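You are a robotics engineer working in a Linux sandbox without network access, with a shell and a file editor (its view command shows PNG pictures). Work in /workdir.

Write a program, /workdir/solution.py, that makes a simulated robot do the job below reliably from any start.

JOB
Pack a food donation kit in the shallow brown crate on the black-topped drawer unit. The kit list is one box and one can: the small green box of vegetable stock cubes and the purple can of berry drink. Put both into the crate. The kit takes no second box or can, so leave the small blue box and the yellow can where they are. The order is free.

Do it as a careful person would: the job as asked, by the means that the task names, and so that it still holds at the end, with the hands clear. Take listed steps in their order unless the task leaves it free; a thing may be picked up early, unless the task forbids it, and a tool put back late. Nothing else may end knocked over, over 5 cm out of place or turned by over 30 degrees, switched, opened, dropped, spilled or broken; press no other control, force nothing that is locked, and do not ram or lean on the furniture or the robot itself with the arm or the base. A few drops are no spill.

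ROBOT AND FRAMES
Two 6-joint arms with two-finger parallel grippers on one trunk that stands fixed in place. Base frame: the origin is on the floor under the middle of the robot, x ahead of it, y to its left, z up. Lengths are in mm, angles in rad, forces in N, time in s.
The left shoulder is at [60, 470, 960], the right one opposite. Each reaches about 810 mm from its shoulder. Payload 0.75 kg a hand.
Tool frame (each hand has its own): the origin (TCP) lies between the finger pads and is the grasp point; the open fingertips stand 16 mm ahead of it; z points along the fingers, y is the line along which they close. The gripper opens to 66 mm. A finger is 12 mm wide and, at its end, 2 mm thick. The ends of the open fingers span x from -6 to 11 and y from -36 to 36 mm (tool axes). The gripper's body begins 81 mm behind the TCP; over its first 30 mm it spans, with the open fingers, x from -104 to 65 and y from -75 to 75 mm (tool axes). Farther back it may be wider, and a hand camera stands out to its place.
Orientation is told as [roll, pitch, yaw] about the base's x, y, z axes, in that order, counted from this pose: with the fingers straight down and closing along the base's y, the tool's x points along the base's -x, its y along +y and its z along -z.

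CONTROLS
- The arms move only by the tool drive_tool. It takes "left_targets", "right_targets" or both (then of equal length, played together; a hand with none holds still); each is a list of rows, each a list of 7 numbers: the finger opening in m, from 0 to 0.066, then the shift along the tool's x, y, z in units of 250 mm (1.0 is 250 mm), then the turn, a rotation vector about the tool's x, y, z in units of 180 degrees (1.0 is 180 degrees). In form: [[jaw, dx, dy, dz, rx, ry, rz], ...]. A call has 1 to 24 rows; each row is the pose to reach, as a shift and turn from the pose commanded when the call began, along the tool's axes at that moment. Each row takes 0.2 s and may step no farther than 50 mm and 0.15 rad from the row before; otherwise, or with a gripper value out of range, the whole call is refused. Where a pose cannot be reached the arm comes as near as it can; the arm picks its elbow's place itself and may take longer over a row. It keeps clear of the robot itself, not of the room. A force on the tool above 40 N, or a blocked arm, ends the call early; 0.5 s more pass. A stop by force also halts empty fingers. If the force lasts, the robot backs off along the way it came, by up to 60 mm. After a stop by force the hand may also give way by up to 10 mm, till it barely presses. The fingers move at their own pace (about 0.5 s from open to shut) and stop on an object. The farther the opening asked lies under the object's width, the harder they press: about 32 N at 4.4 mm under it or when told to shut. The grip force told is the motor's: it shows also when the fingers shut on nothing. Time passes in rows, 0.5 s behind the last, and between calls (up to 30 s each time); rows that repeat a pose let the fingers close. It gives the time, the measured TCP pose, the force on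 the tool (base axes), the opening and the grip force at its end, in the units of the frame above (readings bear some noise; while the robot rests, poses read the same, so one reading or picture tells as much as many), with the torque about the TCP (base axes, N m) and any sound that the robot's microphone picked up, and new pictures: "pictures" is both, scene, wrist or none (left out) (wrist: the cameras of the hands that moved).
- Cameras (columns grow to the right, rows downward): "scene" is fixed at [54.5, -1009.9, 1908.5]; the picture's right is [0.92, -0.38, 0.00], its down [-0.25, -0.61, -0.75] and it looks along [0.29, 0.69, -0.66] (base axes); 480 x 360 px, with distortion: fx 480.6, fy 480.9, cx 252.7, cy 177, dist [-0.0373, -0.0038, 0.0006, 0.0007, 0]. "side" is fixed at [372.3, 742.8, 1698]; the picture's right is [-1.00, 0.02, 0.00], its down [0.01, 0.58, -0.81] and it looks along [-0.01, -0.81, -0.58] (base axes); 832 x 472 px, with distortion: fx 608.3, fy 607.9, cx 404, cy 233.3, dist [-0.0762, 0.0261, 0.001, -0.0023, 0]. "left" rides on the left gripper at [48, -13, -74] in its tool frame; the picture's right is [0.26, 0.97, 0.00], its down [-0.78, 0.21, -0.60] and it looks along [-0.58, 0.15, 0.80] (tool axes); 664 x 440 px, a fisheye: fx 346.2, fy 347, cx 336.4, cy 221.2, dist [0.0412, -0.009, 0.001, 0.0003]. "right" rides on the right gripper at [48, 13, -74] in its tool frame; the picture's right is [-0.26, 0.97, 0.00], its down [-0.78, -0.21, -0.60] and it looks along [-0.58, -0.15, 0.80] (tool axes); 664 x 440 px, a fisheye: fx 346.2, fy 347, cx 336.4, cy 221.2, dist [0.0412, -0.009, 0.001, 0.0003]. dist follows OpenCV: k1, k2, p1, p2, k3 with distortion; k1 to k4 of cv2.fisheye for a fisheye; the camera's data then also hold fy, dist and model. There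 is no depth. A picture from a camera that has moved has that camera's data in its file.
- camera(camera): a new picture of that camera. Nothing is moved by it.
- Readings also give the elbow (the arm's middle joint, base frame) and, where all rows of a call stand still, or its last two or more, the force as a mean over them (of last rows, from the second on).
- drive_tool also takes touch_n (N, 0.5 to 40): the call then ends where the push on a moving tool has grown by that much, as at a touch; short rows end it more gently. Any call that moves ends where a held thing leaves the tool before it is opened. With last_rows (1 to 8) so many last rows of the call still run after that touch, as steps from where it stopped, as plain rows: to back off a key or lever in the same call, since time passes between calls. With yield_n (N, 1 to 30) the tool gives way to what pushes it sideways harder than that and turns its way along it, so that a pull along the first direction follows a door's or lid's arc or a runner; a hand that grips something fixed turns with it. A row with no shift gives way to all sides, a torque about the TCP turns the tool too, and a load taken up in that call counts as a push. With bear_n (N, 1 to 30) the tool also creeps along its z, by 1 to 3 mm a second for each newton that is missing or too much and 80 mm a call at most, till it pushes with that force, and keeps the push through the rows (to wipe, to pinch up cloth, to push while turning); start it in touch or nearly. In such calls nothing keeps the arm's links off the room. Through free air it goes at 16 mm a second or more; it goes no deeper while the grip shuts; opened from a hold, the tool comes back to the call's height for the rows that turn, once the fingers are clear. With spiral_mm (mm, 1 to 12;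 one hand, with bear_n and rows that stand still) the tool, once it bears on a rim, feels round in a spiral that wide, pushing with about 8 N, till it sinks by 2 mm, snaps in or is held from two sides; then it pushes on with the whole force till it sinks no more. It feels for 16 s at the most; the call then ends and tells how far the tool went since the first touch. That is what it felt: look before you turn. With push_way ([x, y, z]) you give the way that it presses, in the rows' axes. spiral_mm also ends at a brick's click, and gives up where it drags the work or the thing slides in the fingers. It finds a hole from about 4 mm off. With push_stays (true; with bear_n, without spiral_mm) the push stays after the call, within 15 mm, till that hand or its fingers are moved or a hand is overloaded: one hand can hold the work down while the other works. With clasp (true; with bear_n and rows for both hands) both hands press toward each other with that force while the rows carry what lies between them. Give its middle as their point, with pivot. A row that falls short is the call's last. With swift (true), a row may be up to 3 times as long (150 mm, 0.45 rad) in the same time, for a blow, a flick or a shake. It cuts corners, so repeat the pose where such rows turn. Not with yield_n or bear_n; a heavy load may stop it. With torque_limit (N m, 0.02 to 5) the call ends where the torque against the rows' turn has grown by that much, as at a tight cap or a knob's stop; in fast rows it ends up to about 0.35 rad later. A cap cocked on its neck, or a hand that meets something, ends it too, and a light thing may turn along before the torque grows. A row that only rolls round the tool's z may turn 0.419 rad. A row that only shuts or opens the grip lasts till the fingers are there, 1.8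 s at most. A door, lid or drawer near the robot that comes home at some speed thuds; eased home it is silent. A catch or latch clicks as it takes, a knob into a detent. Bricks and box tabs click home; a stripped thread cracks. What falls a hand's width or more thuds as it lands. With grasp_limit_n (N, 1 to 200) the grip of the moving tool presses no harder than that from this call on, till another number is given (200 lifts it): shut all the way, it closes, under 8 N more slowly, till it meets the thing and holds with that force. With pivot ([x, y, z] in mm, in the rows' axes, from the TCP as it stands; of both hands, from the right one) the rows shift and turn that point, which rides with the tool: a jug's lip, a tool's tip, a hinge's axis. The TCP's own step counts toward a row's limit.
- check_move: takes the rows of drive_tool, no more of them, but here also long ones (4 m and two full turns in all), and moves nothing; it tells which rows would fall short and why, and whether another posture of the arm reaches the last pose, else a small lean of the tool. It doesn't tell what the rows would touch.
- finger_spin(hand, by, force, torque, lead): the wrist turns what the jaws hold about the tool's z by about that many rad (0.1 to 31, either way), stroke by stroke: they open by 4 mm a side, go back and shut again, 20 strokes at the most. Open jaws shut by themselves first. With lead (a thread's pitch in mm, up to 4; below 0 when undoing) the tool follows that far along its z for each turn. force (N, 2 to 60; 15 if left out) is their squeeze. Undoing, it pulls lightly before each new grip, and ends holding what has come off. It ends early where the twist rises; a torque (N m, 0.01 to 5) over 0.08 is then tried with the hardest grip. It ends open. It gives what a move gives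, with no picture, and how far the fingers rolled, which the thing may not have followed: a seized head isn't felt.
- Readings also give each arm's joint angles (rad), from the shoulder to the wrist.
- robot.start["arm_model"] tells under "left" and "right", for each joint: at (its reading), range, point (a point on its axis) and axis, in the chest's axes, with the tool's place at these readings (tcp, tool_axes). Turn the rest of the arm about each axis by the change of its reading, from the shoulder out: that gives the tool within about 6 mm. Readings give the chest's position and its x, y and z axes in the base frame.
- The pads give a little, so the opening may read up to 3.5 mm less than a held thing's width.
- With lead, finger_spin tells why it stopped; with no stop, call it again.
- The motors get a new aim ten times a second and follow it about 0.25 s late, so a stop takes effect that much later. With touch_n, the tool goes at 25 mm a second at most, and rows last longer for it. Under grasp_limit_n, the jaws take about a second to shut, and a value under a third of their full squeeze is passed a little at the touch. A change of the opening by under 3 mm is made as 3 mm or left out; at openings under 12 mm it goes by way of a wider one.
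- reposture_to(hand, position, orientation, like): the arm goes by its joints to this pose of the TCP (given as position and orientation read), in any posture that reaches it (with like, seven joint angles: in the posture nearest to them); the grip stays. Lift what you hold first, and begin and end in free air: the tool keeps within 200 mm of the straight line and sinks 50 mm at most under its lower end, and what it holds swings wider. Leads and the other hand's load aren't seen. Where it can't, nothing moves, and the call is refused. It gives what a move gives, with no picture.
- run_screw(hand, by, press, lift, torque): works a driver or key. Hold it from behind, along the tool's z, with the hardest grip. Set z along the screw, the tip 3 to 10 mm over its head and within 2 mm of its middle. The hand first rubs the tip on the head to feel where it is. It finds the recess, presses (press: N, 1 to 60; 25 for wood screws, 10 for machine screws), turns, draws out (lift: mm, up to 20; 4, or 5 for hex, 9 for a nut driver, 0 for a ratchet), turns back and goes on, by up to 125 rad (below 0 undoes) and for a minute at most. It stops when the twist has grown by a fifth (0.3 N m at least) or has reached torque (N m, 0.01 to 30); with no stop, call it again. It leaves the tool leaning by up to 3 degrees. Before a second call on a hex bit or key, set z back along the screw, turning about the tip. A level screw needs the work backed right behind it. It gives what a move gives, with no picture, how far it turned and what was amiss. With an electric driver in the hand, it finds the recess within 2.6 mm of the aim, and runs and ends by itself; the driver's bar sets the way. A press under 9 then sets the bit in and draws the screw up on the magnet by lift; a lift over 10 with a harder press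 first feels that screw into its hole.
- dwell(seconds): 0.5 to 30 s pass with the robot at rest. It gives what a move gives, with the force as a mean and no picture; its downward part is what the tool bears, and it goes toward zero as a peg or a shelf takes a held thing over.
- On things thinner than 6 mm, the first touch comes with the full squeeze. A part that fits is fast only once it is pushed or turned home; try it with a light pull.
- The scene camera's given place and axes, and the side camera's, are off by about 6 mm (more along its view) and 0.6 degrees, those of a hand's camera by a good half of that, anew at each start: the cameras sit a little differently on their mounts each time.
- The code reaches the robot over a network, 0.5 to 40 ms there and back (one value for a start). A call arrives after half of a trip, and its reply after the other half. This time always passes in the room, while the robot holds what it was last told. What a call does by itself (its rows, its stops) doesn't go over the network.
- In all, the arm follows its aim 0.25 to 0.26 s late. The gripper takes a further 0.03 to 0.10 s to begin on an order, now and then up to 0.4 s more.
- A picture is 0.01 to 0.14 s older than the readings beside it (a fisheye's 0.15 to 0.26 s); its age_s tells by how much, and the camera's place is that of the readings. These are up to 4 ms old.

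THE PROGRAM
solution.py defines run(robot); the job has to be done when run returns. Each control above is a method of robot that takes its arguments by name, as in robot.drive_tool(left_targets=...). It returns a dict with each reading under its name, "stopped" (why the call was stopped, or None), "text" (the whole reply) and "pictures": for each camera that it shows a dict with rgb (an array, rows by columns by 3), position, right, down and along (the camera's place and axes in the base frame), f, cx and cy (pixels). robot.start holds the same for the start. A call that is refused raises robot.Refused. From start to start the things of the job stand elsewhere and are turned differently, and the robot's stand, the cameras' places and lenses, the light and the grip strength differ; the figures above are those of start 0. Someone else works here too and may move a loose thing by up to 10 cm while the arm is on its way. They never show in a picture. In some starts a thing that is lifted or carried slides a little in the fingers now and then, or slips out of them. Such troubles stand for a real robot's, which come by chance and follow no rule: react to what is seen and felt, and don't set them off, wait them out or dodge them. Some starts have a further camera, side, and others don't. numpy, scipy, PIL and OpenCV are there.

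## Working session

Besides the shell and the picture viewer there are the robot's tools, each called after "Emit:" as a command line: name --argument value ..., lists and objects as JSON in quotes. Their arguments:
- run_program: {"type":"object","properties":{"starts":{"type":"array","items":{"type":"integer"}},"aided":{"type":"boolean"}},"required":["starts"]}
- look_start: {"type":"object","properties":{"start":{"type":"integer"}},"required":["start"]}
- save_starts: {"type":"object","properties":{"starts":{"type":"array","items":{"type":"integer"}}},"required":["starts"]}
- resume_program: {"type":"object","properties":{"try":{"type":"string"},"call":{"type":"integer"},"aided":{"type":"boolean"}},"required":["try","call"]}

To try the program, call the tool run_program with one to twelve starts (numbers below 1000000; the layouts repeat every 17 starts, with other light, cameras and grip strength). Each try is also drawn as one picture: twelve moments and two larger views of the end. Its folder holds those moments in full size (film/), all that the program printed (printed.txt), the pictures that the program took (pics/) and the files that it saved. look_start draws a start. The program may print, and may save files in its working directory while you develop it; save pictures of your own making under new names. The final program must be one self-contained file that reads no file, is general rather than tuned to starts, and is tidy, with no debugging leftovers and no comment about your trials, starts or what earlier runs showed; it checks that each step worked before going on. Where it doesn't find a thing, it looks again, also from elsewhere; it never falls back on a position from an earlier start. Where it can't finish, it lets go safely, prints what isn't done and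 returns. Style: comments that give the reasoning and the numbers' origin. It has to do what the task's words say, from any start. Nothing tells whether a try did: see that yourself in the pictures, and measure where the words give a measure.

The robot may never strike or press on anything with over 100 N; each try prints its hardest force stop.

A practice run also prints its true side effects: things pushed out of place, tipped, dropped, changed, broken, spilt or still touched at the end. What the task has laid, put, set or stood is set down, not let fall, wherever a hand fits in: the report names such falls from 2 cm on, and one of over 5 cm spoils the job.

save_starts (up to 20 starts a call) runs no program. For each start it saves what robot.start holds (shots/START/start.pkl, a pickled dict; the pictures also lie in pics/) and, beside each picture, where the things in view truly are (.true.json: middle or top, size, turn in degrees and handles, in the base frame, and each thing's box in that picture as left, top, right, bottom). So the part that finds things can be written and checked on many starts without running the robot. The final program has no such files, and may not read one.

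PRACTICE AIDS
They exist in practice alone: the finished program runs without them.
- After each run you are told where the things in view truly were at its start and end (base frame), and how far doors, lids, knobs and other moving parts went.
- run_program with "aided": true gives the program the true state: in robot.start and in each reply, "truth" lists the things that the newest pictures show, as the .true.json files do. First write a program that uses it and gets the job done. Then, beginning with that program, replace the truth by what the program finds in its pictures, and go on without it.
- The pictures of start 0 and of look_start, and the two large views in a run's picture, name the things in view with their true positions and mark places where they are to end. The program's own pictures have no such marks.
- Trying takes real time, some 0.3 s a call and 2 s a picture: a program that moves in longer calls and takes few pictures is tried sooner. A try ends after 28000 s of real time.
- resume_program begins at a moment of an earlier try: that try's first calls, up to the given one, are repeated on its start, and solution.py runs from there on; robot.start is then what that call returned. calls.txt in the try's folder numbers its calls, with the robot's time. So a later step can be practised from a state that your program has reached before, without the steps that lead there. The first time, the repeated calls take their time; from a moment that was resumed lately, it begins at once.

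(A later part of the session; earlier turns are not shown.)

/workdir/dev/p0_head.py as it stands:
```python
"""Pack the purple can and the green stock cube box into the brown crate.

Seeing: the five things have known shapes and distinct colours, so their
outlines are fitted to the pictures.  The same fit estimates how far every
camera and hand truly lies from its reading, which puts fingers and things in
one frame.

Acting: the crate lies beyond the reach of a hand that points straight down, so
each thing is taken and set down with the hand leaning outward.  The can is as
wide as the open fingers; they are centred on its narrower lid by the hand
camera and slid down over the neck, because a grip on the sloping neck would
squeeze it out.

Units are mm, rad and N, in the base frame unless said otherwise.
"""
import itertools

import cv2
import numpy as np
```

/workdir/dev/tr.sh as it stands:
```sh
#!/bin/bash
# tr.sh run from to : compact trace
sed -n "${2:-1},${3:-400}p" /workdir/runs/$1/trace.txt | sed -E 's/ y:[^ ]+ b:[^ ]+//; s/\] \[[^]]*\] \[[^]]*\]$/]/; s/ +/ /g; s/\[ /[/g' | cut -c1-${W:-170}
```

```bash
cd /workdir/dev; ls; cat mk.sh; wc -l p0_head.py p1_see.py p2_kin.py p3_job.py; W=170 ./tr.sh 019_start29 | head -120
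```

```text
a.txt
b.txt
bad.py
base.py
c.png
c1.py
cal.pkl
cal.py
cal2.pkl
cal2.py
crop.py
cs.py
d1.py
dbg.py
e1.txt
e2.txt
eby.py
ec.py
ec2.py
ec3.py
ecall.sh
ev.py
evall.py
fin.pkl
fin.py
fin2.py
fin3.py
finobs.pkl
geo.py
lag.py
m1.png
m2.png
m3.png
mk.sh
mont.py
mv.py
o1.py
o2.py
o3.py
o4.py
o5.py
o6.py
p0_head.py
p1_old.py
p1_see.py
p1_see.v2
p1_see.v3
p1_see.v4
p1_see.v5
p1_see.v6
p2_kin.py
p2_kin.v1
p2_kin.v2
p2_kin.v3
p2_kin.v4
p2_kin.v5
p3_job.py
p3_job.v1
p3_job.v2
p3_job.v3
p3_job.v4
p3_job.v5
p9_dev.py
pl.py
pl2.py
pl3.py
res.py
rp.py
rp15.png
rp16.png
rp2.py
rp3.png
rp5.png
rp6.png
rp7.png
show.py
sol_final_tmp.py
summ.py
t.png
t1.py
t2.py
t3.py
tile.py
tr.sh
#!/bin/bash
# mk.sh dev|noside|final [purple|green : practice drop]
cd /workdir/dev
cat p0_head.py p1_see.py p2_kin.py p3_job.py > ../solution.py
F=None; [ -n "$2" ] && F="('$2', $3, $4)"
if [ "$1" = dev ]; then sed "s/%NOSIDE%/False/; s/%FAULT%/$F/" p9_dev.py >> ../solution.py; fi
if [ "$1" = noside ]; then sed "s/%NOSIDE%/True/; s/%FAULT%/$F/" p9_dev.py >> ../solution.py; fi
python -m py_compile ../solution.py && echo built $1 $2
   20 p0_head.py
  627 p1_see.py
  227 p2_kin.py
  372 p3_job.py
 1246 total
 LOOK c:616,16,47(1.1/0.4/0.8/0.8) p:260,-167,-4(0.3/-0.0/0.2/0.5) g:407,-76,49(0.6/0.7/0.3/1.0) [-0.8 1.7 -1. ]
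 1 t= 4.2 choose_hand/draw_back/travel n=14 -> [180.9 258.9 1159. ] -60 0 0 e=[1.9 -2.7 -1. ] F=[4.5 -11.4 9.2] w=66.0 g=0.1 
 2 t= 7.7 find/travel n=15 -> [230. -215.1 1152.5] 56 4 -0 e=[2.4 1.6 -3.1] F=[7. 11.5 10.4] w=66.0 g=0.2 
 LOOK c:615,17,47(0.7/1.2/0.8) p:260,-167,-5(0.4/0.4/0.6) g:406,-76,46(0.6/0.6/1.1) [9.1 -0.3 -5.3]
 GRASP purple 290 [260. -167.2 972.8] [36.5 50. 0. ] 66.0 68
 7 t= 12.0 take/open/grip n= 3 -> [226.1 -221.7 1153.6] 56 5 0 e=[1.5 0.9 -3.3] F=[7.4 9.7 7.3] w=66.0 g=0.0 
 8 t= 14.3 take/travel n= 9 -> [163.1 -236. 1081.6] 36 50 -0 e=[-1.6 1.9 -0.9] F=[1.1 10.5 4.4] w=66.0 g=0.1 
 LOOK c:614,19,46(0.5/1.2) p:260,-165,-5(0.8/0.3) g:406,-75,48(0.0/0.6) [4. -3. -5.9]
 12 t= 17.0 take n= 4 -> [207.5 -206.6 1043.7] 36 51 1 e=[-1.1 -1.3 5.2] F=[-1.6 -0.4 7. ] w=66.0 g=0.0 
 13 t= 17.8 take/settle n= 1 -> [208.6 -204.1 1037.8] 36 50 0 e=[0.3 -1.1 5.7] F=[-3.4 -0.3 7. ] w=66.0 g=0.1 
 LOOK c:615,19,46(0.1/1.2) p:260,-166,-4(0.9/0.3) g:406,-75,49(0.0/0.6) [3.8 -2.3 -6.2]
 17 t= 20.7 take n= 5 -> [256.9 -168.5 1042.9] 37 50 -1 e=[-2.5 -4.1 0.6] F=[-5.9 -9.2 -2.8] w=66.0 g=0.0 
 18 t= 23.0 take n= 9 -> [262.3 -160.6 978.8] 36 50 0 e=[0.1 0.9 6.9] F=[-2.4 1.2 6.7] w=66.0 g=0.1 
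 19 t= 23.8 take/settle n= 1 -> [260.8 -165.5 971. ] 37 50 0 e=[1.2 1. 5.4] F=[0. 4.2 5.7] w=66.0 g=0.0 
 20 t= 25.1 take/grip n= 3 -> [260.4 -165.7 970.5] 37 50 -0 e=[0.8 0.8 4.9] F=[1.9 1.2 0.4] w=61.9 g=24.8 
 21 t= 26.4 back_off/open/grip n= 3 -> [260.3 -165.9 969.8] 37 50 -0 e=[0.7 0.6 4.2] F=[0.1 3.7 3.7] w=66.0 g=0.1 
 22 t= 27.2 back_off/withdraw n= 1 -> [260.4 -165.7 970.5] 37 50 -0 e=[0.1 0.2 0.7] F=[3. 3.5 -0.6] w=66.0 g=0.0 
 23 t= 29.4 back_off/withdraw n= 8 -> [206.3 -206. 1024.4] 36 50 -0 e=[1.7 0.9 -3.1] F=[4.4 9.9 -2.1] w=66.0 g=0.0 
 24 t= 30.5 back_off/open/grip n= 3 -> [205.7 -206.3 1024.8] 37 50 -0 e=[1. 0.6 -2.7] F=[4.7 10.2 -2.6] w=66.0 g=0.1 
 25 t= 33.1 find/travel n=10 -> [224.4 -218.7 1156.5] 56 6 -0 e=[-2.4 -3.1 1. ] F=[-6.6 -8.4 -10. ] w=66.0 g=0.0 
 LOOK c:614,19,46(0.6/1.2/0.8) p:258,-169,-3(0.4/0.3/0.6) g:406,-74,46(0.6/0.6/1.1) [5.5 -0.1 -6.1]
 GRASP purple 291 [258.3 -169.4 972.6] [36.6 50. 0. ] 66.0 68
 30 t= 37.1 take/open/grip n= 3 -> [221.9 -219.1 1157.8] 58 6 0 e=[-2.2 -3.2 2.6] F=[-6.2 -6.7 -8. ] w=66.0 g=0.0 
 31 t= 39.5 take/travel n= 9 -> [162. -239. 1081.3] 36 50 -0 e=[-0.9 1.1 -1. ] F=[2. 11. 3.6] w=66.0 g=0.2 
 LOOK c:615,20,47(0.4/1.2) p:258,-169,-3(0.8/0.3) g:406,-74,48(0.0/0.6) [3.7 -2.7 -4.8]
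 35 t= 42.2 take n= 4 -> [206.1 -210.6 1044.3] 36 51 1 e=[-1.1 -1.6 6.1] F=[-2.8 0.1 7. ] w=66.0 g=0.0 
 36 t= 43.0 take/settle n= 1 -> [207.6 -208.8 1036.8] 37 50 -0 e=[0.6 -2.4 5.7] F=[-0.6 -0.5 7. ] w=66.0 g=0.0 
 LOOK c:615,20,47(0.1/1.2) p:258,-169,1(0.9/0.3) g:406,-74,49(0.0/0.6) [3.6 -2. -5.2]
 40 t= 45.9 take n= 5 -> [256.4 -171.9 1043.8] 37 50 -0 e=[-2. -4.1 1. ] F=[-6.1 -10. -3.1] w=66.0 g=0.0 
 41 t= 48.3 take n= 9 -> [260.4 -164.9 979.1] 37 50 0 e=[0.2 0.4 7.7] F=[-2.1 2. 7.3] w=66.0 g=0.1 
 42 t= 49.0 take/settle n= 1 -> [258.9 -168.7 972.7] 37 50 0 e=[0.9 1.1 8. ] F=[2.6 -1.1 5.3] w=66.0 g=0.1 
 43 t= 50.4 take/grip n= 3 -> [258.8 -168.7 972.4] 37 50 -0 e=[0.8 1.1 7.7] F=[-1.5 0.4 7.5] w=62.4 g=25.0 
 44 t= 51.8 bring/carry n= 4 -> [258.5 -170.3 1009. ] 37 49 -1 e=[-0.3 -1.6 -13.6] F=[2.8 3.5 -12.8] w=62.4 g=25.0 
 45 t= 56.6 bring/carry n=21 -> [621.1 -62.8 1099.9] 36 61 0 e=[-3. 0.1 -7.3] F=[-19.4 -14. -8. ] w=62.4 g=24.9 
 LOOK c:614,20,47(0.0/0.7/0.8) p:622,-63,36(2.5/0.1/0.4) g:405,-74,49(0.0/0.0/1.0) [2.2 2.1 -5.6]
 SPOT purple [624.1 -62.9 977. ] [35.8 50. 0. ]
 50 t= 59.6 set_down n= 5 -> [622.5 -62.9 1031.1] 36 52 0 e=[-1.6 0. -5.9] F=[-20.3 -13.5 -7.3] w=62.4 g=24.9 
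 51 t= 60.9 set_down n= 4 -> [623.2 -62.6 1015.6] 36 52 0 e=[-0.9 0.3 -1.4] F=[1.4 1.8 3.4] w=62.4 g=25.4 
 52 t= 62.2 set_down n= 3 -> [623. -62.4 996.9] 36 50 0 e=[-1.1 0.5 -5.2] F=[-7.7 -4.8 -0.8] w=62.4 g=25.4 
 53 t= 63.3 set_down n= 3 -> [622.5 -63. 987.1] 36 50 0 e=[-1.7 -0.1 -2. ] F=[1. 2.1 3.6] w=62.4 g=24.8 
 54 t= 64.3 set_down n= 2 -> [622.9 -63. 981. ] 36 50 0 e=[-1.3 -0. -1.1] F=[2.3 2.4 4. ] w=62.4 g=25.3 
 55 t= 65.0 set_down n= 1 -> [623.1 -63. 979.2] 36 50 0 e=[-1. -0. 2.2] F=[-0.1 0.9 4.9] w=62.4 g=24.8 
 56 t= 65.8 set_down n= 1 -> [623.9 -62.1 979. ] 36 50 0 e=[-0.1 0.9 7.1] F=[4.8 4.2 7. ] w=62.4 g=24.7 
 57 t= 66.5 set_down n= 1 -> [625.1 -61.2 979. ] 36 51 0 e=[1.1 1.8 12.1] F=[9.5 8.5 12. ] w=62.4 g=24.9 
 58 t= 67.7 set_down n= 3 -> [625.1 -61.1 979. ] 36 51 0 e=[0. 0.1 0.1] F=[4.3 3.8 4.2] w=62.2 g=25.0 
 59 t= 69.2 set_down/open/grip n= 3 -> [625.5 -60.8 979.4] 36 51 0 e=[0.4 0.4 0.5] F=[6.8 5.1 3.3] w=66.0 g=0.0 
 60 t= 70.8 set_down/withdraw n= 5 -> [625.5 -60.2 1002.7] 36 51 1 e=[-0. 0.7 -16.9] F=[-10.2 -6. -6.7] w=66.0 g=0.1 
 61 t= 72.5 set_down/withdraw n= 6 -> [571.5 -99.5 1034.7] 36 49 1 e=[2.5 3.1 -21. ] F=[18.7 15. 3.3] w=66.0 g=0.1 
 62 t= 74.1 find/travel n= 5 -> [515.6 -140.9 1093.5] 36 28 0 e=[2.9 1.6 -18.2] F=[0.3 -0.6 -6.2] w=66.0 g=0.0 
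 LOOK c:614,20,47(0.7/0.5/0.7) p:608,-75,2(0.6/0.2/0.5) g:405,-75,50(0.0/0.4/1.1) [1.8 2.7 -6.2]
 67 t= 78.5 find/travel n=10 -> [360.1 -131.1 1134.8] 49 8 0 e=[5.4 1.7 -14.8] F=[2.1 0.8 -6.6] w=66.0 g=0.0 
 LOOK c:614,20,47(0.6/0.9/0.7) p:608,-78,-3(0.4/0.3/0.5) g:405,-74,46(0.7/0.6/1.1) [4.1 0.8 -5.5]
 GRASP green 275 [404.7 -73.8 939.6] [46. 35. 0.] 56.0 36.0
 72 t= 81.8 take/open/grip n= 3 -> [358.6 -133.7 1135.7] 49 9 1 e=[3.8 2. -12.9] F=[8. 8.3 0.8] w=55.9 g=0.0 
 73 t= 83.3 take/travel n= 5 -> [356.7 -125.2 1033.3] 46 33 -0 e=[1.8 0.1 -8.9] F=[11.3 12.1 1.3] w=55.9 g=0.0 
 LOOK c:614,20,47(0.4/1.0) p:609,-77,-10(0.2/0.3) g:404,-74,46(0.6/0.2) [3.6 -0. -5.9]
 77 t= 86.0 take n= 4 -> [378.7 -100.9 996.7] 45 36 0 e=[-2.1 -4.3 2.3] F=[-7.6 -11.6 -0.4] w=55.9 g=0.0 
 78 t= 86.8 take/settle n= 1 -> [381.5 -96.4 985. ] 45 35 0 e=[-2.4 -3.7 2.7] F=[-9. -11.3 -1. ] w=55.9 g=0.1 
 LOOK c:614,21,47(0.2/1.0) p:609,-78,-9(0.2/0.3) g:404,-73,45(0.6/0.2) [2.4 1.3 -5.3]
 82 t= 90.1 take n= 7 -> [403.4 -72.7 939.8] 45 35 0 e=[-2.9 -2.4 2.8] F=[-9.8 -9.8 0.9] w=55.9 g=0.0 
 83 t= 92.6 take/grip n= 3 -> [405.1 -71.6 940.1] 46 35 0 e=[-1.2 -1.3 3.1] F=[-6.9 -8. 0.8] w=28.1 g=11.4 
 84 t= 95.1 bring/carry n= 7 -> [404.8 -71.8 1012.6] 46 33 0 e=[-0.3 -0.3 -17.7] F=[-0.5 0.8 -8.7] w=28.1 g=10.7 
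 85 t= 97.5 bring/carry n= 9 -> [526.9 23.3 1076.6] 46 53 0 e=[-3.8 -1.8 -1.4] F=[-17.7 -17.9 -6.2] w=28.1 g=11.6 
 LOOK c:614,20,47(0.1/0.8/0.7) p:608,-78,-6(0.3/0.3/-0.0) g:528,23,46(1.0/0.1/0.4) [-0.2 2.3 -5.8]
 SPOT green [530.7 25.1 947.9] [46.4 40. 0. ]
 90 t=100.6 set_down n= 5 -> [529.3 25.7 1011.8] 46 45 0 e=[-1.4 0.7 3.9] F=[-12.9 -11.9 -2.4] w=28.1 g=12.3 
 91 t=101.9 set_down n= 4 -> [529.9 25.4 993.2] 46 44 0 e=[-0.9 0.4 5.3] F=[-1.3 -0.2 3.8] w=28.1 g=10.7 
 92 t=103.1 set_down n= 3 -> [530.3 25.9 981.9] 46 43 0 e=[-0.4 0.8 9.1] F=[1.7 2.7 6.9] w=28.1 g=11.5 
 93 t=104.2 set_down n= 3 -> [530.7 25.7 975.8] 47 42 0 e=[-0. 0.7 15.9] F=[-17.9 -18.6 1.2] w=28.1 g=11.3 
 94 t=105.2 set_down n= 2 -> [531.1 26.4 975.7] 47 42 0 e=[0.4 1.4 22.9] F=[-12.1 -11.5 8.2] w=28.1 g=11.6 
 95 t=106.7 set_down n= 5 -> [530.8 26.5 975.8] 47 42 0 e=[-0.3 0.1 0.1] F=[-17. -17.1 -3.3] w=28.1 g=11.5 
 96 t=108.9 set_down/open/grip n= 3 -> [530.9 26.5 976.1] 47 42 0 e=[-0.2 0.1 0.4] F=[-7.6 -6.9 -4.3] w=55.9 g=0.0 
 97 t=110.5 set_down/withdraw n= 4 -> [530.8 27.3 978.3] 47 43 0 e=[-0.3 0.6 -28. ] F=[18.3 19.7 0.5] w=55.9 g=0.0 
 98 t=112.0 set_down/withdraw n= 5 -> [490.7 -14.4 1022.6] 47 40 0 e=[1.1 3.1 -20.3] F=[16.8 19. 3.7] w=55.9 g=0.1 
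 99 t=113.8 find/travel n= 6 -> [437.2 -70.8 1091.8] 47 28 0 e=[1.8 3.4 -19.9] F=[2.1 1.9 -8. ] w=55.9 g=0.0 
 LOOK c:613,21,47(0.8/0.8/0.6) p:609,-76,-1(0.6/0.3/0.5) g:532,26,46(0.4/0.1/0.7) [2.4 2. -7.5]
104 t=119.4 review/draw_back/travel n=17 -> [227.9 -293.7 1158.3] 47 0 -0 e=[2.9 2. -1.7] F=[8.7 7.6 7.3] w=55.9 g=0.1 
 LOOK c:613,21,47(0.6/1.0/0.6) p:608,-76,-1(0.5/0.3/0.5) g:533,25,46(0.3/0.3/0.8) [4.9 2.8 -5.7]
```

```bash
cd /workdir/dev; cat p0_head.py p1_see.py
```

```text
"""Pack the purple can and the green stock cube box into the brown crate.

Seeing: the five things have known shapes and distinct colours, so their
outlines are fitted to the pictures.  The same fit estimates how far every
camera and hand truly lies from its reading, which puts fingers and things in
one frame.

Acting: the crate lies beyond the reach of a hand that points straight down, so
each thing is taken and set down with the hand leaning outward.  The can is as
wide as the open fingers; they are centred on its narrower lid by the hand
camera and slid down over the neck, because a grip on the sloping neck would
squeeze it out.

Units are mm, rad and N, in the base frame unless said otherwise.
"""
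import itertools

import cv2
import numpy as np

DEG = np.pi / 180
UP = np.array([0.0, 0.0, 1.0])

# The room and the things, as measured; these are the same wherever things stand.
TOP_Z = 905.0                       # the drawer unit's top
CRATE_SIZE = (250.0, 400.0, 70.0)
CRATE_FLOOR, CRATE_WALL = 4.0, 7.0  # thicknesses
BOX_SIZE = (70.0, 30.0, 50.0)
CAN_RADIUS, CAN_HEIGHT = 33.0, 115.0
THINGS = ("crate", "purple", "green", "yellow", "blue")
# The can goes first: it is tall, and would stand in the way of the hand at the low box.
KIT = {"purple": "the purple can", "green": "the green box"}

# The arms, from robot.start["arm_model"]; the left one is the right one's mirror image.
HANDS = ("left", "right")
SHOULDER = {"left": np.array([60.0, 470.0, 960.0]), "right": np.array([60.0, -470.0, 960.0])}
ROLL_SENSE = {"left": -1, "right": 1}
UPPER_ARM, FOREARM, WRIST_TO_TCP = 306.0, 300.0, 200.0
JAW_OPEN = 66.0

# Per colour: middle and half width of its hue (degrees), its usual saturation
# and its usual chroma, measured in white-balanced pictures.  The glossy top
# mirrors each thing in the same hue, but with a third of the chroma.
COLOURS = {"crate": (29, 9, 0.65, 0.23), "purple": (270, 26, 0.40, 0.20), "green": (131, 24, 0.38, 0.18),
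           "yellow": (51, 11, 0.42, 0.34), "blue": (216, 12, 0.52, 0.26)}


# ---------------------------------------------------------------- geometry

def rot(vector):
    return cv2.Rodrigues(np.asarray(vector, float))[0]


def rot_vector(matrix):
    return cv2.Rodrigues(np.ascontiguousarray(matrix, float))[0].ravel()


def unit(v):
    return v / (np.linalg.norm(v, axis=-1, keepdims=True) + 1e-12)


def wrap(angle, period=2 * np.pi):
    return (angle + period / 2) % period - period / 2


def tool_axes(poses):
    """A pose is x, y, z, heading, lean and bank.  The fingers close across the heading.  They
    lean from straight down toward it, and the bank rolls them about it, tips to the left."""
    heading, lean, bank = poses[..., 3, None], poses[..., 4, None], poses[..., 5, None]
    ahead = np.cos(heading) * [1, 0, 0] + np.sin(heading) * [0, 1, 0]
    y = np.cos(bank) * np.cross(UP, ahead) + np.sin(bank) * UP
    z = np.sin(lean) * ahead + np.cos(lean) * np.cross(y, ahead)
    return np.stack([np.cross(y, z), y, z], -1)


def read_pose(reply, hand):
    roll, pitch, yaw = np.diag(reply[hand + "_orientation"])
    return np.array(reply[hand + "_position"], float), rot(yaw) @ rot(pitch) @ rot(roll) * [-1, 1, -1]


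class Shape:
    """A convex body lofted through rings of points, with its foot at z = 0.

    paint tells for the lower cap, each band between rings and the upper cap
    whether it has the thing's colour (1), has not (0) or has it in part (-1).
    """

    def __init__(self, rings, paint, cell, turn=np.eye(3), shift=(0, 0, 0)):
        rings = np.asarray(rings, float) @ turn.T + shift
        count, n = rings.shape[:2]
        self.corners = rings.reshape(-1, 3)
        self.middle = (self.corners.min(0) + self.corners.max(0)) / 2
        self.half = (self.corners.max(0) - self.corners.min(0)) / 2
        faces = [rings[0]] + [rings[[i, i, i + 1, i + 1], [j, (j + 1) % n, (j + 1) % n, j]]
                              for i in range(count - 1) for j in range(n)] + [rings[-1]]
        self.paint = np.array([paint[0], *np.repeat(paint[1:-1], n), paint[-1]])
        self.centres = np.array([f.mean(0) for f in faces])
        normals = unit(np.array([np.cross(f - f.mean(0), np.roll(f, 1, 0) - f.mean(0)).sum(0) for f in faces]))
        self.normals = normals * np.sign(((self.centres - self.middle) * normals).sum(1))[:, None]

        # Outline points: spread along every edge, each with its two faces.
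        def band(i, j):
            return 0 if i < 0 else len(faces) - 1 if i == count - 1 else 1 + i * n + j % n
        edges = [(rings[i, j], rings[i, (j + 1) % n], band(i - 1, j), band(i, j))
                 for i in range(count) for j in range(n)]
        edges += [(rings[i, j], rings[i + 1, j], band(i, j - 1), band(i, j))
                  for i in range(count - 1) for j in range(n)]
        rows = [(a + (b - a) * t, unit(b - a), (f, g))
                for a, b, f, g in edges for t in self.cells(b - a, cell / 2)]
        self.edge_points, self.edge_ways, self.edge_faces = map(np.array, zip(*rows))

        # Surface points of the coloured faces, each with the area that it stands for.
        rows = []
        for k in np.flatnonzero(self.paint == 1):
            ring = faces[k]
            quads = [ring[[i, i + 1, -i - 2, -i - 1]] for i in range(len(ring) // 2 - 1)]
            for a, b, c, d in quads:
                us, vs = self.cells((b - a + c - d) / 2, cell), self.cells((d - a + c - b) / 2, cell)
                for u, v in itertools.product(us, vs):
                    near, far = a + (b - a) * u, d + (c - d) * u
                    area = np.linalg.norm(np.cross(far - near, (b - a) * (1 - v) + (c - d) * v))
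                    rows.append((near + (far - near) * v, self.normals[k], area / len(us) / len(vs)))
        self.skin_points, self.skin_normals, self.skin_areas = map(np.array, zip(*rows))

    @staticmethod
    def cells(span, size):
        count = max(1, round(np.linalg.norm(span) / size))
        return (np.arange(count) + 0.5) / count

    def outline(self, eye):
        """The points where the colour ends as seen from eye, with the edges'
        directions and a direction into the colour."""
        facing = (unit(eye - self.centres) * self.normals).sum(1) > 0
        shown = (facing & (self.paint == 1))[self.edge_faces]
        doubtful = (facing & (self.paint == -1))[self.edge_faces].any(1)
        keep = (shown[:, 0] != shown[:, 1]) & ~doubtful
        face = np.where(shown[keep, 0], self.edge_faces[keep, 0], self.edge_faces[keep, 1])
        points = self.edge_points[keep]
        return points, self.edge_ways[keep], unit(self.centres[face] - points)


def oblong(x0, x1, y0, y1, z, chamfer=0.0):
    c = chamfer
    corners = [(x1, y0), (x1, y1), (x0, y1), (x0, y0)] if not c else [
        (x1 - c, y0), (x1, y0 + c), (x1, y1 - c), (x1 - c, y1),
        (x0 + c, y1), (x0, y1 - c), (x0, y0 + c), (x0 + c, y0)]
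    return [(x, y, z) for x, y in corners]


def block(length, width, height, cell, chamfer=0.0):
    rings = [oblong(-length / 2, length / 2, -width / 2, width / 2, z, chamfer) for z in (0, height)]
    return Shape(rings, [1, 1, 1], cell)


def lathed(profile, paint, turn=np.eye(3), shift=(0, 0, 0)):
    angles = np.arange(28) * 2 * np.pi / 28
    rings = [np.c_[r * np.cos(angles), r * np.sin(angles), z + 0 * angles] for r, z in profile]
    return Shape(rings, paint, 16, turn, shift)


# The can's profile as (radius, height), measured in close-up pictures: foot,
# wavy lower end of the print, print, silver band, coloured neck, silver rim.
STANDING_CAN = lathed([(27, 0), (33, 8), (33, 34), (33, 97), (31, 105), (29, 109), (27.3, 115)],
                      [0, 0, -1, 1, 0, 1, 0, 0])
# A lying can's ends are easily mistaken for each other, so it is known by its
# print alone, whose middle lies within 9 mm of the can's.
LYING_CAN = lathed([(27, -60), (33, -49), (33, -32), (33, 32), (33, 49), (27, 60)], [0, 0, 0, 1, 0, 0, 0],
                   rot([0, np.pi / 2, 0]), (0, 0, CAN_RADIUS))

# The crate's x points away from the robot, from its front wall to its back wall.
CRATE = block(*CRATE_SIZE, 30, chamfer=9)

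# The ways in which each thing can rest, the usual one first.  The fingers
# always close across a shape's y.
BOXES = [block(*np.take(BOX_SIZE, order), 12) for order in ((0, 1, 2), (0, 2, 1), (2, 1, 0))]
SHAPES = {"crate": [CRATE], "purple": [STANDING_CAN, LYING_CAN],
          "green": BOXES, "yellow": [STANDING_CAN], "blue": BOXES[:1]}

# A finger in the tool frame, y counted outward from its pad, as measured in the
# hand cameras' pictures: rings from tip to root, and the pad's straight far edge
# as an outline (points, their direction, a direction into the finger).
FINGER = np.array([oblong(-3, 11, 0, 3, 16), oblong(-17, 19, 4, 18, -30), oblong(-28, 26, 6, 42, -70)], float)
PAD_EDGE = np.linspace([-3.7, 0.55, 8], [-18.8, 4.7, -35], 16)
PAD_OUTLINE = PAD_EDGE, unit(np.gradient(PAD_EDGE, axis=0)), np.tile([0.0, 1.0, 0.0], (16, 1))


# ------------------------------------------------------------------ seeing

def colour_maps(rgb):
    """Per colour, how strongly each pixel shows it."""
    image = cv2.GaussianBlur(np.asarray(rgb, np.float32), (0, 0), 0.7) / 255
    # White balance: most of a kitchen is grey, so make the nearly grey pixels grey.
    sample = image[::4, ::4].reshape(-1, 3)
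    sample = sample[(sample.max(1) > 0.12) & (sample.max(1) < 0.96)]
    gain = np.ones(3, np.float32)
    for limit in (0.3, 0.2, 0.15):
        grey = sample * gain
        grey = grey[np.ptp(grey, axis=1) < limit * grey.max(1)]
        if len(grey) > 200:
            gain = np.clip(gain / np.median(grey / grey.mean(1, keepdims=True), axis=0), 0.75, 1.3)
    # Burnt-out pixels have lost their cast already.
    burnt = np.clip((image.min(2, keepdims=True) - 0.8) / 0.15, 0, 1)
    hue, saturation, value = cv2.split(cv2.cvtColor(image * (gain + (1 - gain) * burnt), cv2.COLOR_RGB2HSV))
    chroma = saturation * value
    maps = {"finger": np.clip(1 - value - chroma, 0, 1),
            "pale": np.clip((value - 2 * chroma - 0.25) / 0.15, 0, 1)}
    for name, (middle, width, usual_saturation, usual_chroma) in COLOURS.items():
        fit = np.clip(3 - 2 * np.abs(wrap(hue - middle, 360)) / width, 0, 1)
        fit *= np.clip((saturation / usual_saturation - 0.3) / 0.3, 0, 1)
        maps[name] = fit * np.minimum(chroma / usual_chroma, 1.6)
        if name == "crate":
            # Its mirror image has half its chroma in any light, and its shaded parts three quarters.
            level = np.median(np.r_[chroma[(fit > 0.9) & (chroma > 0.15)], [usual_chroma] * 300])
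            maps[name] = fit * np.clip((chroma / np.float32(level) - 0.42) / 0.3, 0, 1)
    return maps


class View:
    """One picture with its lens, its colour maps and the reading of its place."""

    def __init__(self, name, picture, readings):
        self.name = name
        self.lens = {key: value for key, value in picture.items() if key != "rgb"}
        self.maps = colour_maps(picture["rgb"])
        self.size = self.maps["crate"].shape
        self.position = np.array(picture["position"], float)
        self.axes = np.array([picture[key] for key in ("right", "down", "along")], float).T
        self.readings = readings
        self.hidden = np.zeros(self.size, np.uint8)
        if name in HANDS:
            self.tool = read_pose(readings, name)
            self.jaw = readings[name + "_grip_width"]

    def votes(self, name, hidden):
        """Per pixel, from 1 where it has the thing's colour to -0.7 where it hasn't.
        Pale pixels say little against a box or can: they may be its label."""
        colour = np.clip((self.maps[name] - 0.35) / 0.4, 0, 1)
        against = 0.7 * (1 - 0.6 * hidden if name == "crate" else (1 - hidden) * (1 - 0.85 * self.maps["pale"]))
        return (colour - against * (1 - colour)).astype(np.float32)

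    def pixels(self, points):
        """Where points given in the camera's axes appear; far outside if they don't."""
        lens = self.lens
        k = [*lens.get("dist", ()), 0, 0, 0, 0, 0]
        x, y, z = np.moveaxis(points, -1, 0)
        if lens.get("model") == "fisheye":
            radius = np.hypot(x, y) + 1e-9
            angle = np.arctan2(radius, z)
            s = angle * angle
            scale = angle * (1 + s * (k[0] + s * (k[1] + s * (k[2] + s * k[3])))) / radius
            u, v = x * scale, y * scale
        else:
            a, b = x / np.maximum(z, 1), y / np.maximum(z, 1)
            s = np.minimum(a * a + b * b, 1.5)      # the polynomial folds back beyond the picture
            scale = 1 + s * (k[0] + s * (k[1] + s * k[4]))
            u = a * scale + 2 * k[2] * a * b + k[3] * (s + 2 * a * a)
            v = b * scale + 2 * k[3] * a * b + k[2] * (s + 2 * b * b)
        return np.stack([u * lens["f"] + lens["cx"], v * lens.get("fy", lens["f"]) + lens["cy"]], -1)

    def rays(self, pixels):
        """The inverse of pixels, as directions in the camera's axes."""
        lens = self.lens
        flat = (pixels - [lens["cx"], lens["cy"]]) / lens["f"]
        for _ in range(6):
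            radius = np.linalg.norm(flat, axis=1, keepdims=True) + 1e-9
            angle = radius if lens.get("model") == "fisheye" else np.arctan(radius)
            rays = np.hstack([flat / radius * np.sin(angle), np.cos(angle)])
            flat = flat + (pixels - self.pixels(rays)) / lens["f"]
        return rays

    def sample(self, image, pixels, outside):
        flat = np.clip(pixels, -99, 9999).astype(np.float32).reshape(-1, pixels.shape[-2], 2)
        parts = [cv2.remap(image, flat[i:i + 30000], None, cv2.INTER_LINEAR, borderValue=outside)
                 for i in range(0, len(flat), 30000)]
        return np.vstack(parts).reshape(pixels.shape[:-1])

    def cover(self, mask, points, grow):
        """Paint the convex body with these corners (camera's axes) into mask."""
        points = points[points[:, 2] > 0.2 * np.linalg.norm(points, axis=1)]
        if len(points) < 3:
            return
        ring = unit(points[cv2.convexHull((points[:, :2] / points[:, 2:]).astype(np.float32),
                                          returnPoints=False)[:, 0]])
        ring = np.linspace(ring, np.roll(ring, -1, 0), 6, axis=1).reshape(-1, 3)
        polygon = [np.clip(self.pixels(ring), -3000, 3000).astype(np.int32)]
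        cv2.fillPoly(mask, polygon, 1)
        cv2.polylines(mask, polygon, True, 1, 2 * grow)


class Scene:
    """What is believed about the things and the cameras, kept as a Kalman filter.

    A thing's state is x, y, the height of its foot and its turn.  A fixed
    camera's is its shift and turn from its reading, a hand's the same in its
    own axes, and a mount's the shift of the hand's camera on that hand.
    """

    def __init__(self):
        # The spreads are those told for the cameras and the arms' readings.
        spreads = {name: [40, 40, 1, 25 * DEG] for name in THINGS}
        spreads.update({name: [7] * 3 + [0.6 * DEG] * 3 for name in ("scene", "side")})
< truncated lines 302-404 >
...          # Each of the crate's walls hides a thing that stands behind it.
            at, turn = self.thing_pose("crate")
            ends = (np.array([self.camera_pose(view)[0], self.thing_pose(name)[0]]) - at) @ turn
            for axis in (0, 1):
                for sign in (-1, 1):
                    if np.prod(sign * ends[:, axis] - shape.half[axis]) < 0:
                        wall = shape.corners[sign * shape.corners[:, axis] > shape.half[axis] - 12]
                        view.cover(mask, self.seen_from(view, "crate", wall), 2)
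        return mask

    # -- finding things anywhere

    def support(self, votes, shape, states, place):
        """Per view and trial state, the votes within the thing's coloured outline,
        as a share of the pixels that such a thing would fill at place."""
        cos, sin = np.cos(states[:, 3]), np.sin(states[:, 3])
        turns = np.stack([cos, sin, 0 * cos, -sin, cos, 0 * cos, 0 * cos, 0 * cos, 1 + 0 * cos], 1).reshape(-1, 3, 3)
        points = shape.skin_points @ turns + states[:, None, :3]
        normals = shape.skin_normals @ turns
        shares = []
        for view, image in votes.items():
            eye, axes = self.camera_pose(view)
            values = view.sample(image, view.pixels((points - eye) @ axes), 0)
            if shape is CRATE:          # the fridge behind it may hide its back half, but never its front
                values = np.maximum(values, values * np.clip(0.3 - shape.skin_points[:, 0] / 100, 0.1, 1))
            sight = eye - points
            areas = np.maximum((unit(sight) * normals).sum(2), 0) * shape.skin_areas / (sight ** 2).sum(2)
            # A convex body shows a quarter of its surface on average.
            full = shape.skin_areas.sum() / 4 / np.sum((eye - [*place, TOP_Z + shape.middle[2]]) ** 2)
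            shares.append((areas * values).sum(1) / full)
        return np.array(shares)

    def patches(self, views, name):
        """The places on the top to which patches of the thing's colour point."""
        shape, places = SHAPES[name][0], []
        for view in views:
            eye, axes = self.camera_pose(view)
            found = cv2.morphologyEx((view.maps[name] > 0.55).astype(np.uint8), cv2.MORPH_CLOSE, np.ones((5, 5)))
            _, _, stats, middles = cv2.connectedComponentsWithStats(found)
            largest = 1 + np.argsort(-stats[1:, cv2.CC_STAT_AREA])[:6]
            for ray, area in zip(view.rays(middles[largest]) @ axes.T, stats[largest, cv2.CC_STAT_AREA]):
                distance = (TOP_Z + 1.2 * shape.middle[2] - eye[2]) / min(ray[2], -1e-3)
                share = area * (distance / view.lens["f"]) ** 2 / (shape.skin_areas.sum() / 4)
                place = (eye + distance * ray)[:2]
                if distance > 0 and 0.06 < share < 4 and self.plausible(name, place):
                    places.append(place)
        return [p for i, p in enumerate(places) if all(np.linalg.norm(p - q) > 15 for q in places[:i])]

    def plausible(self, name, place):
        if name in self.confirmed:      # people move things by 100 mm at most
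            return np.linalg.norm(place - self.state(name)[:2]) < 170
        # Ahead of the robot, near an arm, and on the same 600 mm top as the crate.
        if place[0] < 100 or min(np.linalg.norm(place - s[:2]) for s in SHOULDER.values()) > 950:
            return False
        return name == "crate" or "crate" not in self.shape or np.linalg.norm(place - self.state("crate")[:2]) < 550

    @staticmethod
    def rating(shares):
        """The sum over the views, with the second best counted twice: a bag of
        like colour on the floor matches a place on the top from one viewpoint only."""
        return shares.sum(0) + (np.sort(shares, 0)[-2] if len(shares) > 1 else 0)

    def foot_height(self, name, shape, places):
        """Things rest on the top or on the crate's floor.  One that has
        fallen may also rest on a box, unless it would roll off."""
        inside = self.inset(places) > 0 if name != "crate" and "crate" in self.shape else 0 * places[..., 0]
        heights = TOP_Z + CRATE_FLOOR * inside
        for other, box in self.shape.items():
            if name in self.fallen and shape is not LYING_CAN and other != name and box in BOXES:
                at = self.state(other)
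                over = np.linalg.norm(places[..., :2] - at[:2], axis=-1) < 22
                heights = np.where(over, at[2] + 2 * box.half[2], heights)
        return heights

    def inset(self, places, crate=None):
        """How far places lie inside the outline of the crate, where it is or in that state."""
        crate = self.state("crate") if crate is None else crate
        local = (places[..., :2] - crate[:2]) @ rot(crate[3] * UP)[:2, :2]
        return (np.array(CRATE_SIZE[:2]) / 2 - np.abs(local)).min(-1)

    def search(self, votes, name):
        """The best supported way for the thing to rest: (support per view, shape, state)."""
        best = (np.full(len(votes), -9.0), None, None)
        shapes = SHAPES[name] if name in self.fallen else SHAPES[name][:1]
        # A patch's middle is off by up to a third of a partly hidden thing's size.
        step = 40.0 if name == "crate" else 14.0
        # The arm cuts the crate's patch into pieces, so a known crate is sought around its last pose.
        known = name == "crate" and name in self.confirmed
        seeds = [self.state(name)[:2]] if known else self.patches(votes, name)
        for shape, (x, y) in itertools.product(shapes, seeds):
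            round_ = shape is STANDING_CAN
            turns = ([0.0] if round_ else self.state(name)[3] + np.arange(-15, 16, 15) * DEG if known
                     else np.arctan2(y, x) + np.arange(-75, 76, 30) * DEG)
            trials = np.array([(x + i * step, y + j * step, 0, turn) for turn in turns
                               for i in range(-2, 3) for j in range(-2, 3)])
            for scale in (0.5, 0.25, 0.125, 0):
                trials[:, 2] = self.foot_height(name, shape, trials)
                place = self.state(name)[:2] if name in self.confirmed else (x, y)
                shares = self.support(votes, shape, trials, place)
                # Of two places that fit a half hidden crate alike, the nearer one is meant.
                pick = (self.rating(shares) - known * np.linalg.norm(trials[:, :2] - place, axis=1) / 800).argmax()
                state = trials[pick]
                trials = state + scale * np.array([(i * step, j * step, 0, k * 30 * DEG) for i in (-1, 0, 1)
                                                   for j in (-1, 0, 1) for k in ((0,) if round_ else (-1, 0, 1))])
            if self.rating(shares[:, pick]) > self.rating(best[0]):
                best = (shares[:, pick], shape, state)
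        return best

    # -- fitting outlines

    def edge_rows(self, view, name, mask, shrink):
        """Compare one body's outline with one picture.  Gives the state's indices
        that it depends on, the Jacobian, the offsets found (px) and their weights."""
        finger = name not in THINGS
        matrix, offset = self.to_camera(view, name)
        points, ways, inward = PAD_OUTLINE if finger else self.shape[name].outline(-offset @ matrix.T)
        pixels, ahead, inside = (view.pixels(p @ matrix + offset) for p in (points, points + ways, points + inward))
        normals = unit(ahead - pixels) @ [[0, 1], [-1, 0]]
        normals *= -np.sign(((inside - pixels) * normals).sum(1, keepdims=True))
        keep = view.sample(mask.astype(np.float32), pixels[None], 1)[0] == 0 if len(points) else []
        if np.sum(keep) < 4:
            return None
        points, pixels, normals = points[keep], pixels[keep], normals[keep]

        owners = [] if finger else [name, view.name]
        columns = np.concatenate([self.index[n] for n in owners + [view.name + " mount"] if n in self.index])
        jacobian = np.empty((len(points), len(columns)))
        for c, column in enumerate(columns):
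            nudged = self.x.copy()
            nudged[column] += 1e-4
            m, o = self.to_camera(view, name, nudged)
            jacobian[:, c] = ((view.pixels(points @ m + o) - pixels) * normals).sum(1) / 1e-4

        # Search along each normal, as far as the outline's place is in doubt,
        # for the strongest step out of the colour.
        doubt = np.sqrt(np.median((jacobian @ self.cov[np.ix_(columns, columns)] * jacobian).sum(1)))
        px_per_mm = view.lens["f"] / np.linalg.norm(points @ matrix + offset, axis=1)
        reach = int(max(np.clip(2.5 * doubt, 5, 45) * shrink, 4 + np.median(px_per_mm)))
        steps = np.arange(-reach - 4, reach + 5)
        lines = pixels[:, None] + steps[:, None] * normals[:, None]
        profile = view.sample(view.maps["finger" if finger else name], lines, 0)
        blind = view.sample(mask.astype(np.float32), lines, 1) > 0
        windows = np.lib.stride_tricks.sliding_window_view
        drop = windows(profile, 7, 1) @ (np.array([1, 2, 2, 0, -2, -2, -1]) / 5)
        drop[windows(blind, 7, 1).any(2)] = np.nan
        before, here, after = drop[:, :-2], drop[:, 1:-1], drop[:, 2:]
        peaks = np.where((here >= before) & (here > after), here, 0)
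        pick = (peaks * np.exp(-0.7 * (steps[4:-4] / reach) ** 2)).argmax(1)
        row = np.arange(len(points))
        good = peaks[row, pick] > (0.1 if finger else 0.25)
        if good.sum() < 4:
            return None
        before, here, after = (a[row, pick][good] for a in (before, here, after))
        found = steps[4:-4][pick][good] + 0.5 * (after - before) / (2 * here - before - after)

        # An edge is good to a pixel plus the shape's own error.  Neighbours err
        # together, so a whole outline counts as no more than 16 points.
        noise = np.hypot(1.0, (2.5 if name == "crate" else 0.5) * px_per_mm[good])
        outlier = 1 + (found / np.maximum(1.5 * noise, reach / 3)) ** 2
        weights = min(1, 16 / len(points)) / (noise ** 2 + (reach / 4) ** 2 * (shrink > 0)) / outlier ** 2
        return columns, jacobian[good], found, weights

    def fit(self, views, prior, cov):
        """One update of the filter: wide searches first, then narrower ones."""
        self.cov, information = cov, np.linalg.inv(cov)
        for shrink in (1, 1, 0.6, 0.6, 0.35, 0.2, 0, 0):
            hessian, gradient = information.copy(), information @ (prior - self.x)
            for view in views:
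                self.mask_robot(view)
                bodies = [(name, self.mask_for(view, name)) for name in self.shape if name != self.held]
                if view.name in HANDS and view.jaw > 50 and not self.held:
                    bodies += [(sign, 0 * view.hidden) for sign in (-1, 1)]
                for name, mask in bodies:
                    rows = self.edge_rows(view, name, mask, shrink)
                    if rows:
                        columns, jacobian, found, weights = rows
                        hessian[np.ix_(columns, columns)] += jacobian.T * weights @ jacobian
                        gradient[columns] += jacobian.T * weights @ found
            self.x = self.x + np.linalg.solve(hessian, gradient)
        self.cov = np.linalg.inv(hessian)

    def loosen(self, views):
        """Allow for what may have changed since the last look."""
        def add(name, spread):
            self.cov[self.index[name], self.index[name]] += np.square(spread)
        for name in self.shape:         # nudges too small for the search to notice
            add(name, [2.5, 2.5, 0, 1.5 * DEG if name == "crate" else 4 * DEG])
        for view in views:
            if view.name in HANDS:
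                joints = np.array(view.readings[view.name + "_joint angles"])
                change = joints - self.last_joints.get(view.name, joints)
                self.last_joints[view.name] = joints
                # Most of a hand's error arises before its last joint and doesn't roll with it.
                i, carry = self.index[view.name], np.eye(len(self.x))
                carry[np.ix_(i, i)] = np.kron(np.eye(2), rot(-ROLL_SENSE[view.name] * change[-1] * UP))
                self.x, self.cov = carry @ self.x, carry @ self.cov @ carry.T
                # Play in the joints, and sag that changes with posture.
                moved = min(np.linalg.norm(change), 1.5)
                add(view.name, [1 + 4 * moved] * 3 + [(0.4 + 1.3 * moved) * DEG] * 3)

    def judge(self, views, name):
        """The votes on a thing, and per view the support for where it is believed to be."""
        votes = {view: view.votes(name, self.mask_for(view, name)) for view in views}
        if name not in self.shape:
            return votes, np.zeros(len(views))
        state = self.state(name)
        return votes, self.support(votes, self.shape[name], state[None], state[:2])[:, 0]

    def relocate(self, views, name, ratio, margin):
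        """Put a thing that is new, or that fits clearly better elsewhere, there, and tell so."""
        votes, shares = self.judge(views, name)
        new, shape, state = self.search(votes, name)
        clearest = new.argmax()         # a thing already known must fit better in that view as well
        if (self.rating(new) > ratio * max(self.rating(shares), 0) + margin
                and (name not in self.confirmed or new[clearest] > ratio * shares[clearest] + margin / 3)):
            self.put(name, shape, state)
            return True
        if shares.sum() < -0.2:         # its place is in plain view, and empty
            self.forget(name)
        return False

    def update(self, views):
        """Take in pictures of one moment.  The crate goes first: it is large enough to be
        found by cameras that are still degrees off, and then shows how far off they are."""
        self.loosen(views)
        # A hand's camera is too near to the crate to tell that it has moved.
        judges = [view for view in views if view.name not in HANDS or "crate" not in self.confirmed]
        for view in views:
            self.mask_robot(view)
        self.relocate(judges, "crate", 1.04, 0.04)
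        prior, cov = self.x.copy(), self.cov.copy()
        self.fit(views, prior, cov)
        # The mirror image of a hidden thing rates up to 0.25, and mustn't pass for the thing.
        moved = [name for name in THINGS[1:] if name != self.held
                 and self.relocate(views, name, 1.2, 0.3 if name in self.confirmed else 0.15)]
        if moved:                       # do the fit over, with these things in their new places
            i = np.concatenate([self.index[name] for name in moved])
            prior[i], cov[i, :], cov[:, i] = self.x[i], self.cov[i, :], self.cov[:, i]
            self.fit(views, prior, cov)
        for name in THINGS:
            shares = self.judge(views, name)[1]
            self.evidence[name] = dict(zip((view.name for view in views), shares))
            if np.sum(shares > 0.1) > 1:
                self.confirmed.add(name)
```

```bash
cd /workdir/dev; sed -n 278,390p p1_see.py
```

```text
    def __init__(self):
        # The spreads are those told for the cameras and the arms' readings.
        spreads = {name: [40, 40, 1, 25 * DEG] for name in THINGS}
        spreads.update({name: [7] * 3 + [0.6 * DEG] * 3 for name in ("scene", "side")})
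        spreads.update({hand: [5] * 3 + [3 * DEG] * 3 for hand in HANDS})
        spreads.update({hand + " mount": [2] * 3 for hand in HANDS})
        self.spreads = spreads
        ends = np.cumsum([len(s) for s in spreads.values()])
        self.index = {name: np.arange(end - len(s), end) for (name, s), end in zip(spreads.items(), ends)}
        self.x = np.zeros(ends[-1])
        self.cov = np.diag(np.concatenate(list(spreads.values())) ** 2)
        self.shape = {}                 # the things found so far, and how they rest
        self.evidence = {}              # per thing and camera, how much of it the last look showed
        self.confirmed = set()          # things that two cameras have shown at one place
        self.fallen = set()             # things that have been handled, and may have fallen over
        self.held = None
        self.last_joints = {}

    # -- poses

    def put(self, name, shape, state, spread=None):
        i = self.index[name]
        self.shape[name] = shape
        self.x[i] = state
        self.cov[i, :] = self.cov[:, i] = 0
        self.cov[i, i] = np.square(spread or self.spreads[name])

    def forget(self, name):
        self.shape.pop(name, None)
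        self.confirmed.discard(name)

    def state(self, name):
        return self.x[self.index[name]].copy()

    def thing_pose(self, name, x=None):
        state = (self.x if x is None else x)[self.index[name]]
        return state[:3], rot(state[3] * UP)

    def corners(self, name):
        at, turn = self.thing_pose(name)
        return self.shape[name].corners @ turn.T + at

    def true_tool(self, hand, reading, x=None):
        error = (self.x if x is None else x)[self.index[hand]]
        position, axes = reading
        return position + axes @ error[:3], axes @ rot(error[3:])

    def camera_pose(self, view, x=None):
        x = self.x if x is None else x
        if view.name not in HANDS:
            error = x[self.index[view.name]]
            return view.position + error[:3], rot(error[3:]) @ view.axes
        read_at, read_axes = view.tool
        at, axes = self.true_tool(view.name, view.tool, x)
        mount = (view.position - read_at) @ read_axes + x[self.index[view.name + " mount"]]
        return at + axes @ mount, axes @ read_axes.T @ view.axes

    def to_camera(self, view, name, x=None):
        """Matrix and offset that take a body's own points into the camera's axes."""
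        eye, axes = self.camera_pose(view, x)
        if name in THINGS:
            at, turn = self.thing_pose(name, x)
        else:                           # a finger; its name is the sign of its y
            at, turn = self.true_tool(view.name, view.tool, x)
            turn = turn * [1, name, 1]
            at = at + turn[:, 1] * view.jaw / 2
        return turn.T @ axes, (at - eye) @ axes

    def seen_from(self, view, name, points):
        matrix, offset = self.to_camera(view, name)
        return points @ matrix + offset

    # -- what hides what

    def mask_robot(self, view):
        view.hidden[:] = 0
        if view.name in HANDS:
            # The fingers, and their roots, which fill the picture's lower corners.
            root = np.vstack([oblong(-10, 26, 10, 42, -34), FINGER[2]])
            for sign, part in itertools.product((-1, 1), (FINGER[:2], FINGER[1:], root)):
                view.cover(view.hidden, self.seen_from(view, sign, part.reshape(-1, 3)), 8)
            return
        eye, axes = self.camera_pose(view)
        cube = np.array(oblong(-1, 1, -1, 1, -1) + oblong(-1, 1, -1, 1, 1), float)
        for hand in HANDS:
            at, turn = read_pose(view.readings, hand)
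            elbow, wrist = np.array(view.readings[hand + "_elbow"]), at - WRIST_TO_TCP * turn[:, 2]
            parts = [np.vstack([a + 28 * cube, b + 28 * cube]) for a, b in ((SHOULDER[hand], elbow), (elbow, wrist))]
            parts += [at + np.array(part) @ turn.T for part in (
                oblong(-35, 35, -70, 70, -60) + oblong(-30, 30, -40, 40, -200) + oblong(-6, 6, -36, 36, 16),
                oblong(-104, 0, -25, 25, -85) + oblong(-104, 0, -25, 25, -135))]
            for part in parts:
                view.cover(view.hidden, (part - eye) @ axes, 1)

    def mask_for(self, view, name):
        """The pixels in which the robot or a nearer thing may hide this thing."""
        mask = view.hidden.copy()
        depth = {n: np.linalg.norm(self.seen_from(view, n, s.middle)) for n, s in self.shape.items()}
        for other, shape in self.shape.items():
            if other == name or (other == "crate" and name not in depth):
                continue
            if other != "crate":
                if name == "crate" or depth[other] < depth.get(name, np.inf):
                    grow = 3 + int(3 * view.lens["f"] / depth[other])
                    view.cover(mask, self.seen_from(view, other, shape.corners), grow)
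                continue
            # Each of the crate's walls hides a thing that stands behind it.
            at, turn = self.thing_pose("crate")
            ends = (np.array([self.camera_pose(view)[0], self.thing_pose(name)[0]]) - at) @ turn
            for axis in (0, 1):
                for sign in (-1, 1):
                    if np.prod(sign * ends[:, axis] - shape.half[axis]) < 0:
                        wall = shape.corners[sign * shape.corners[:, axis] > shape.half[axis] - 12]
```

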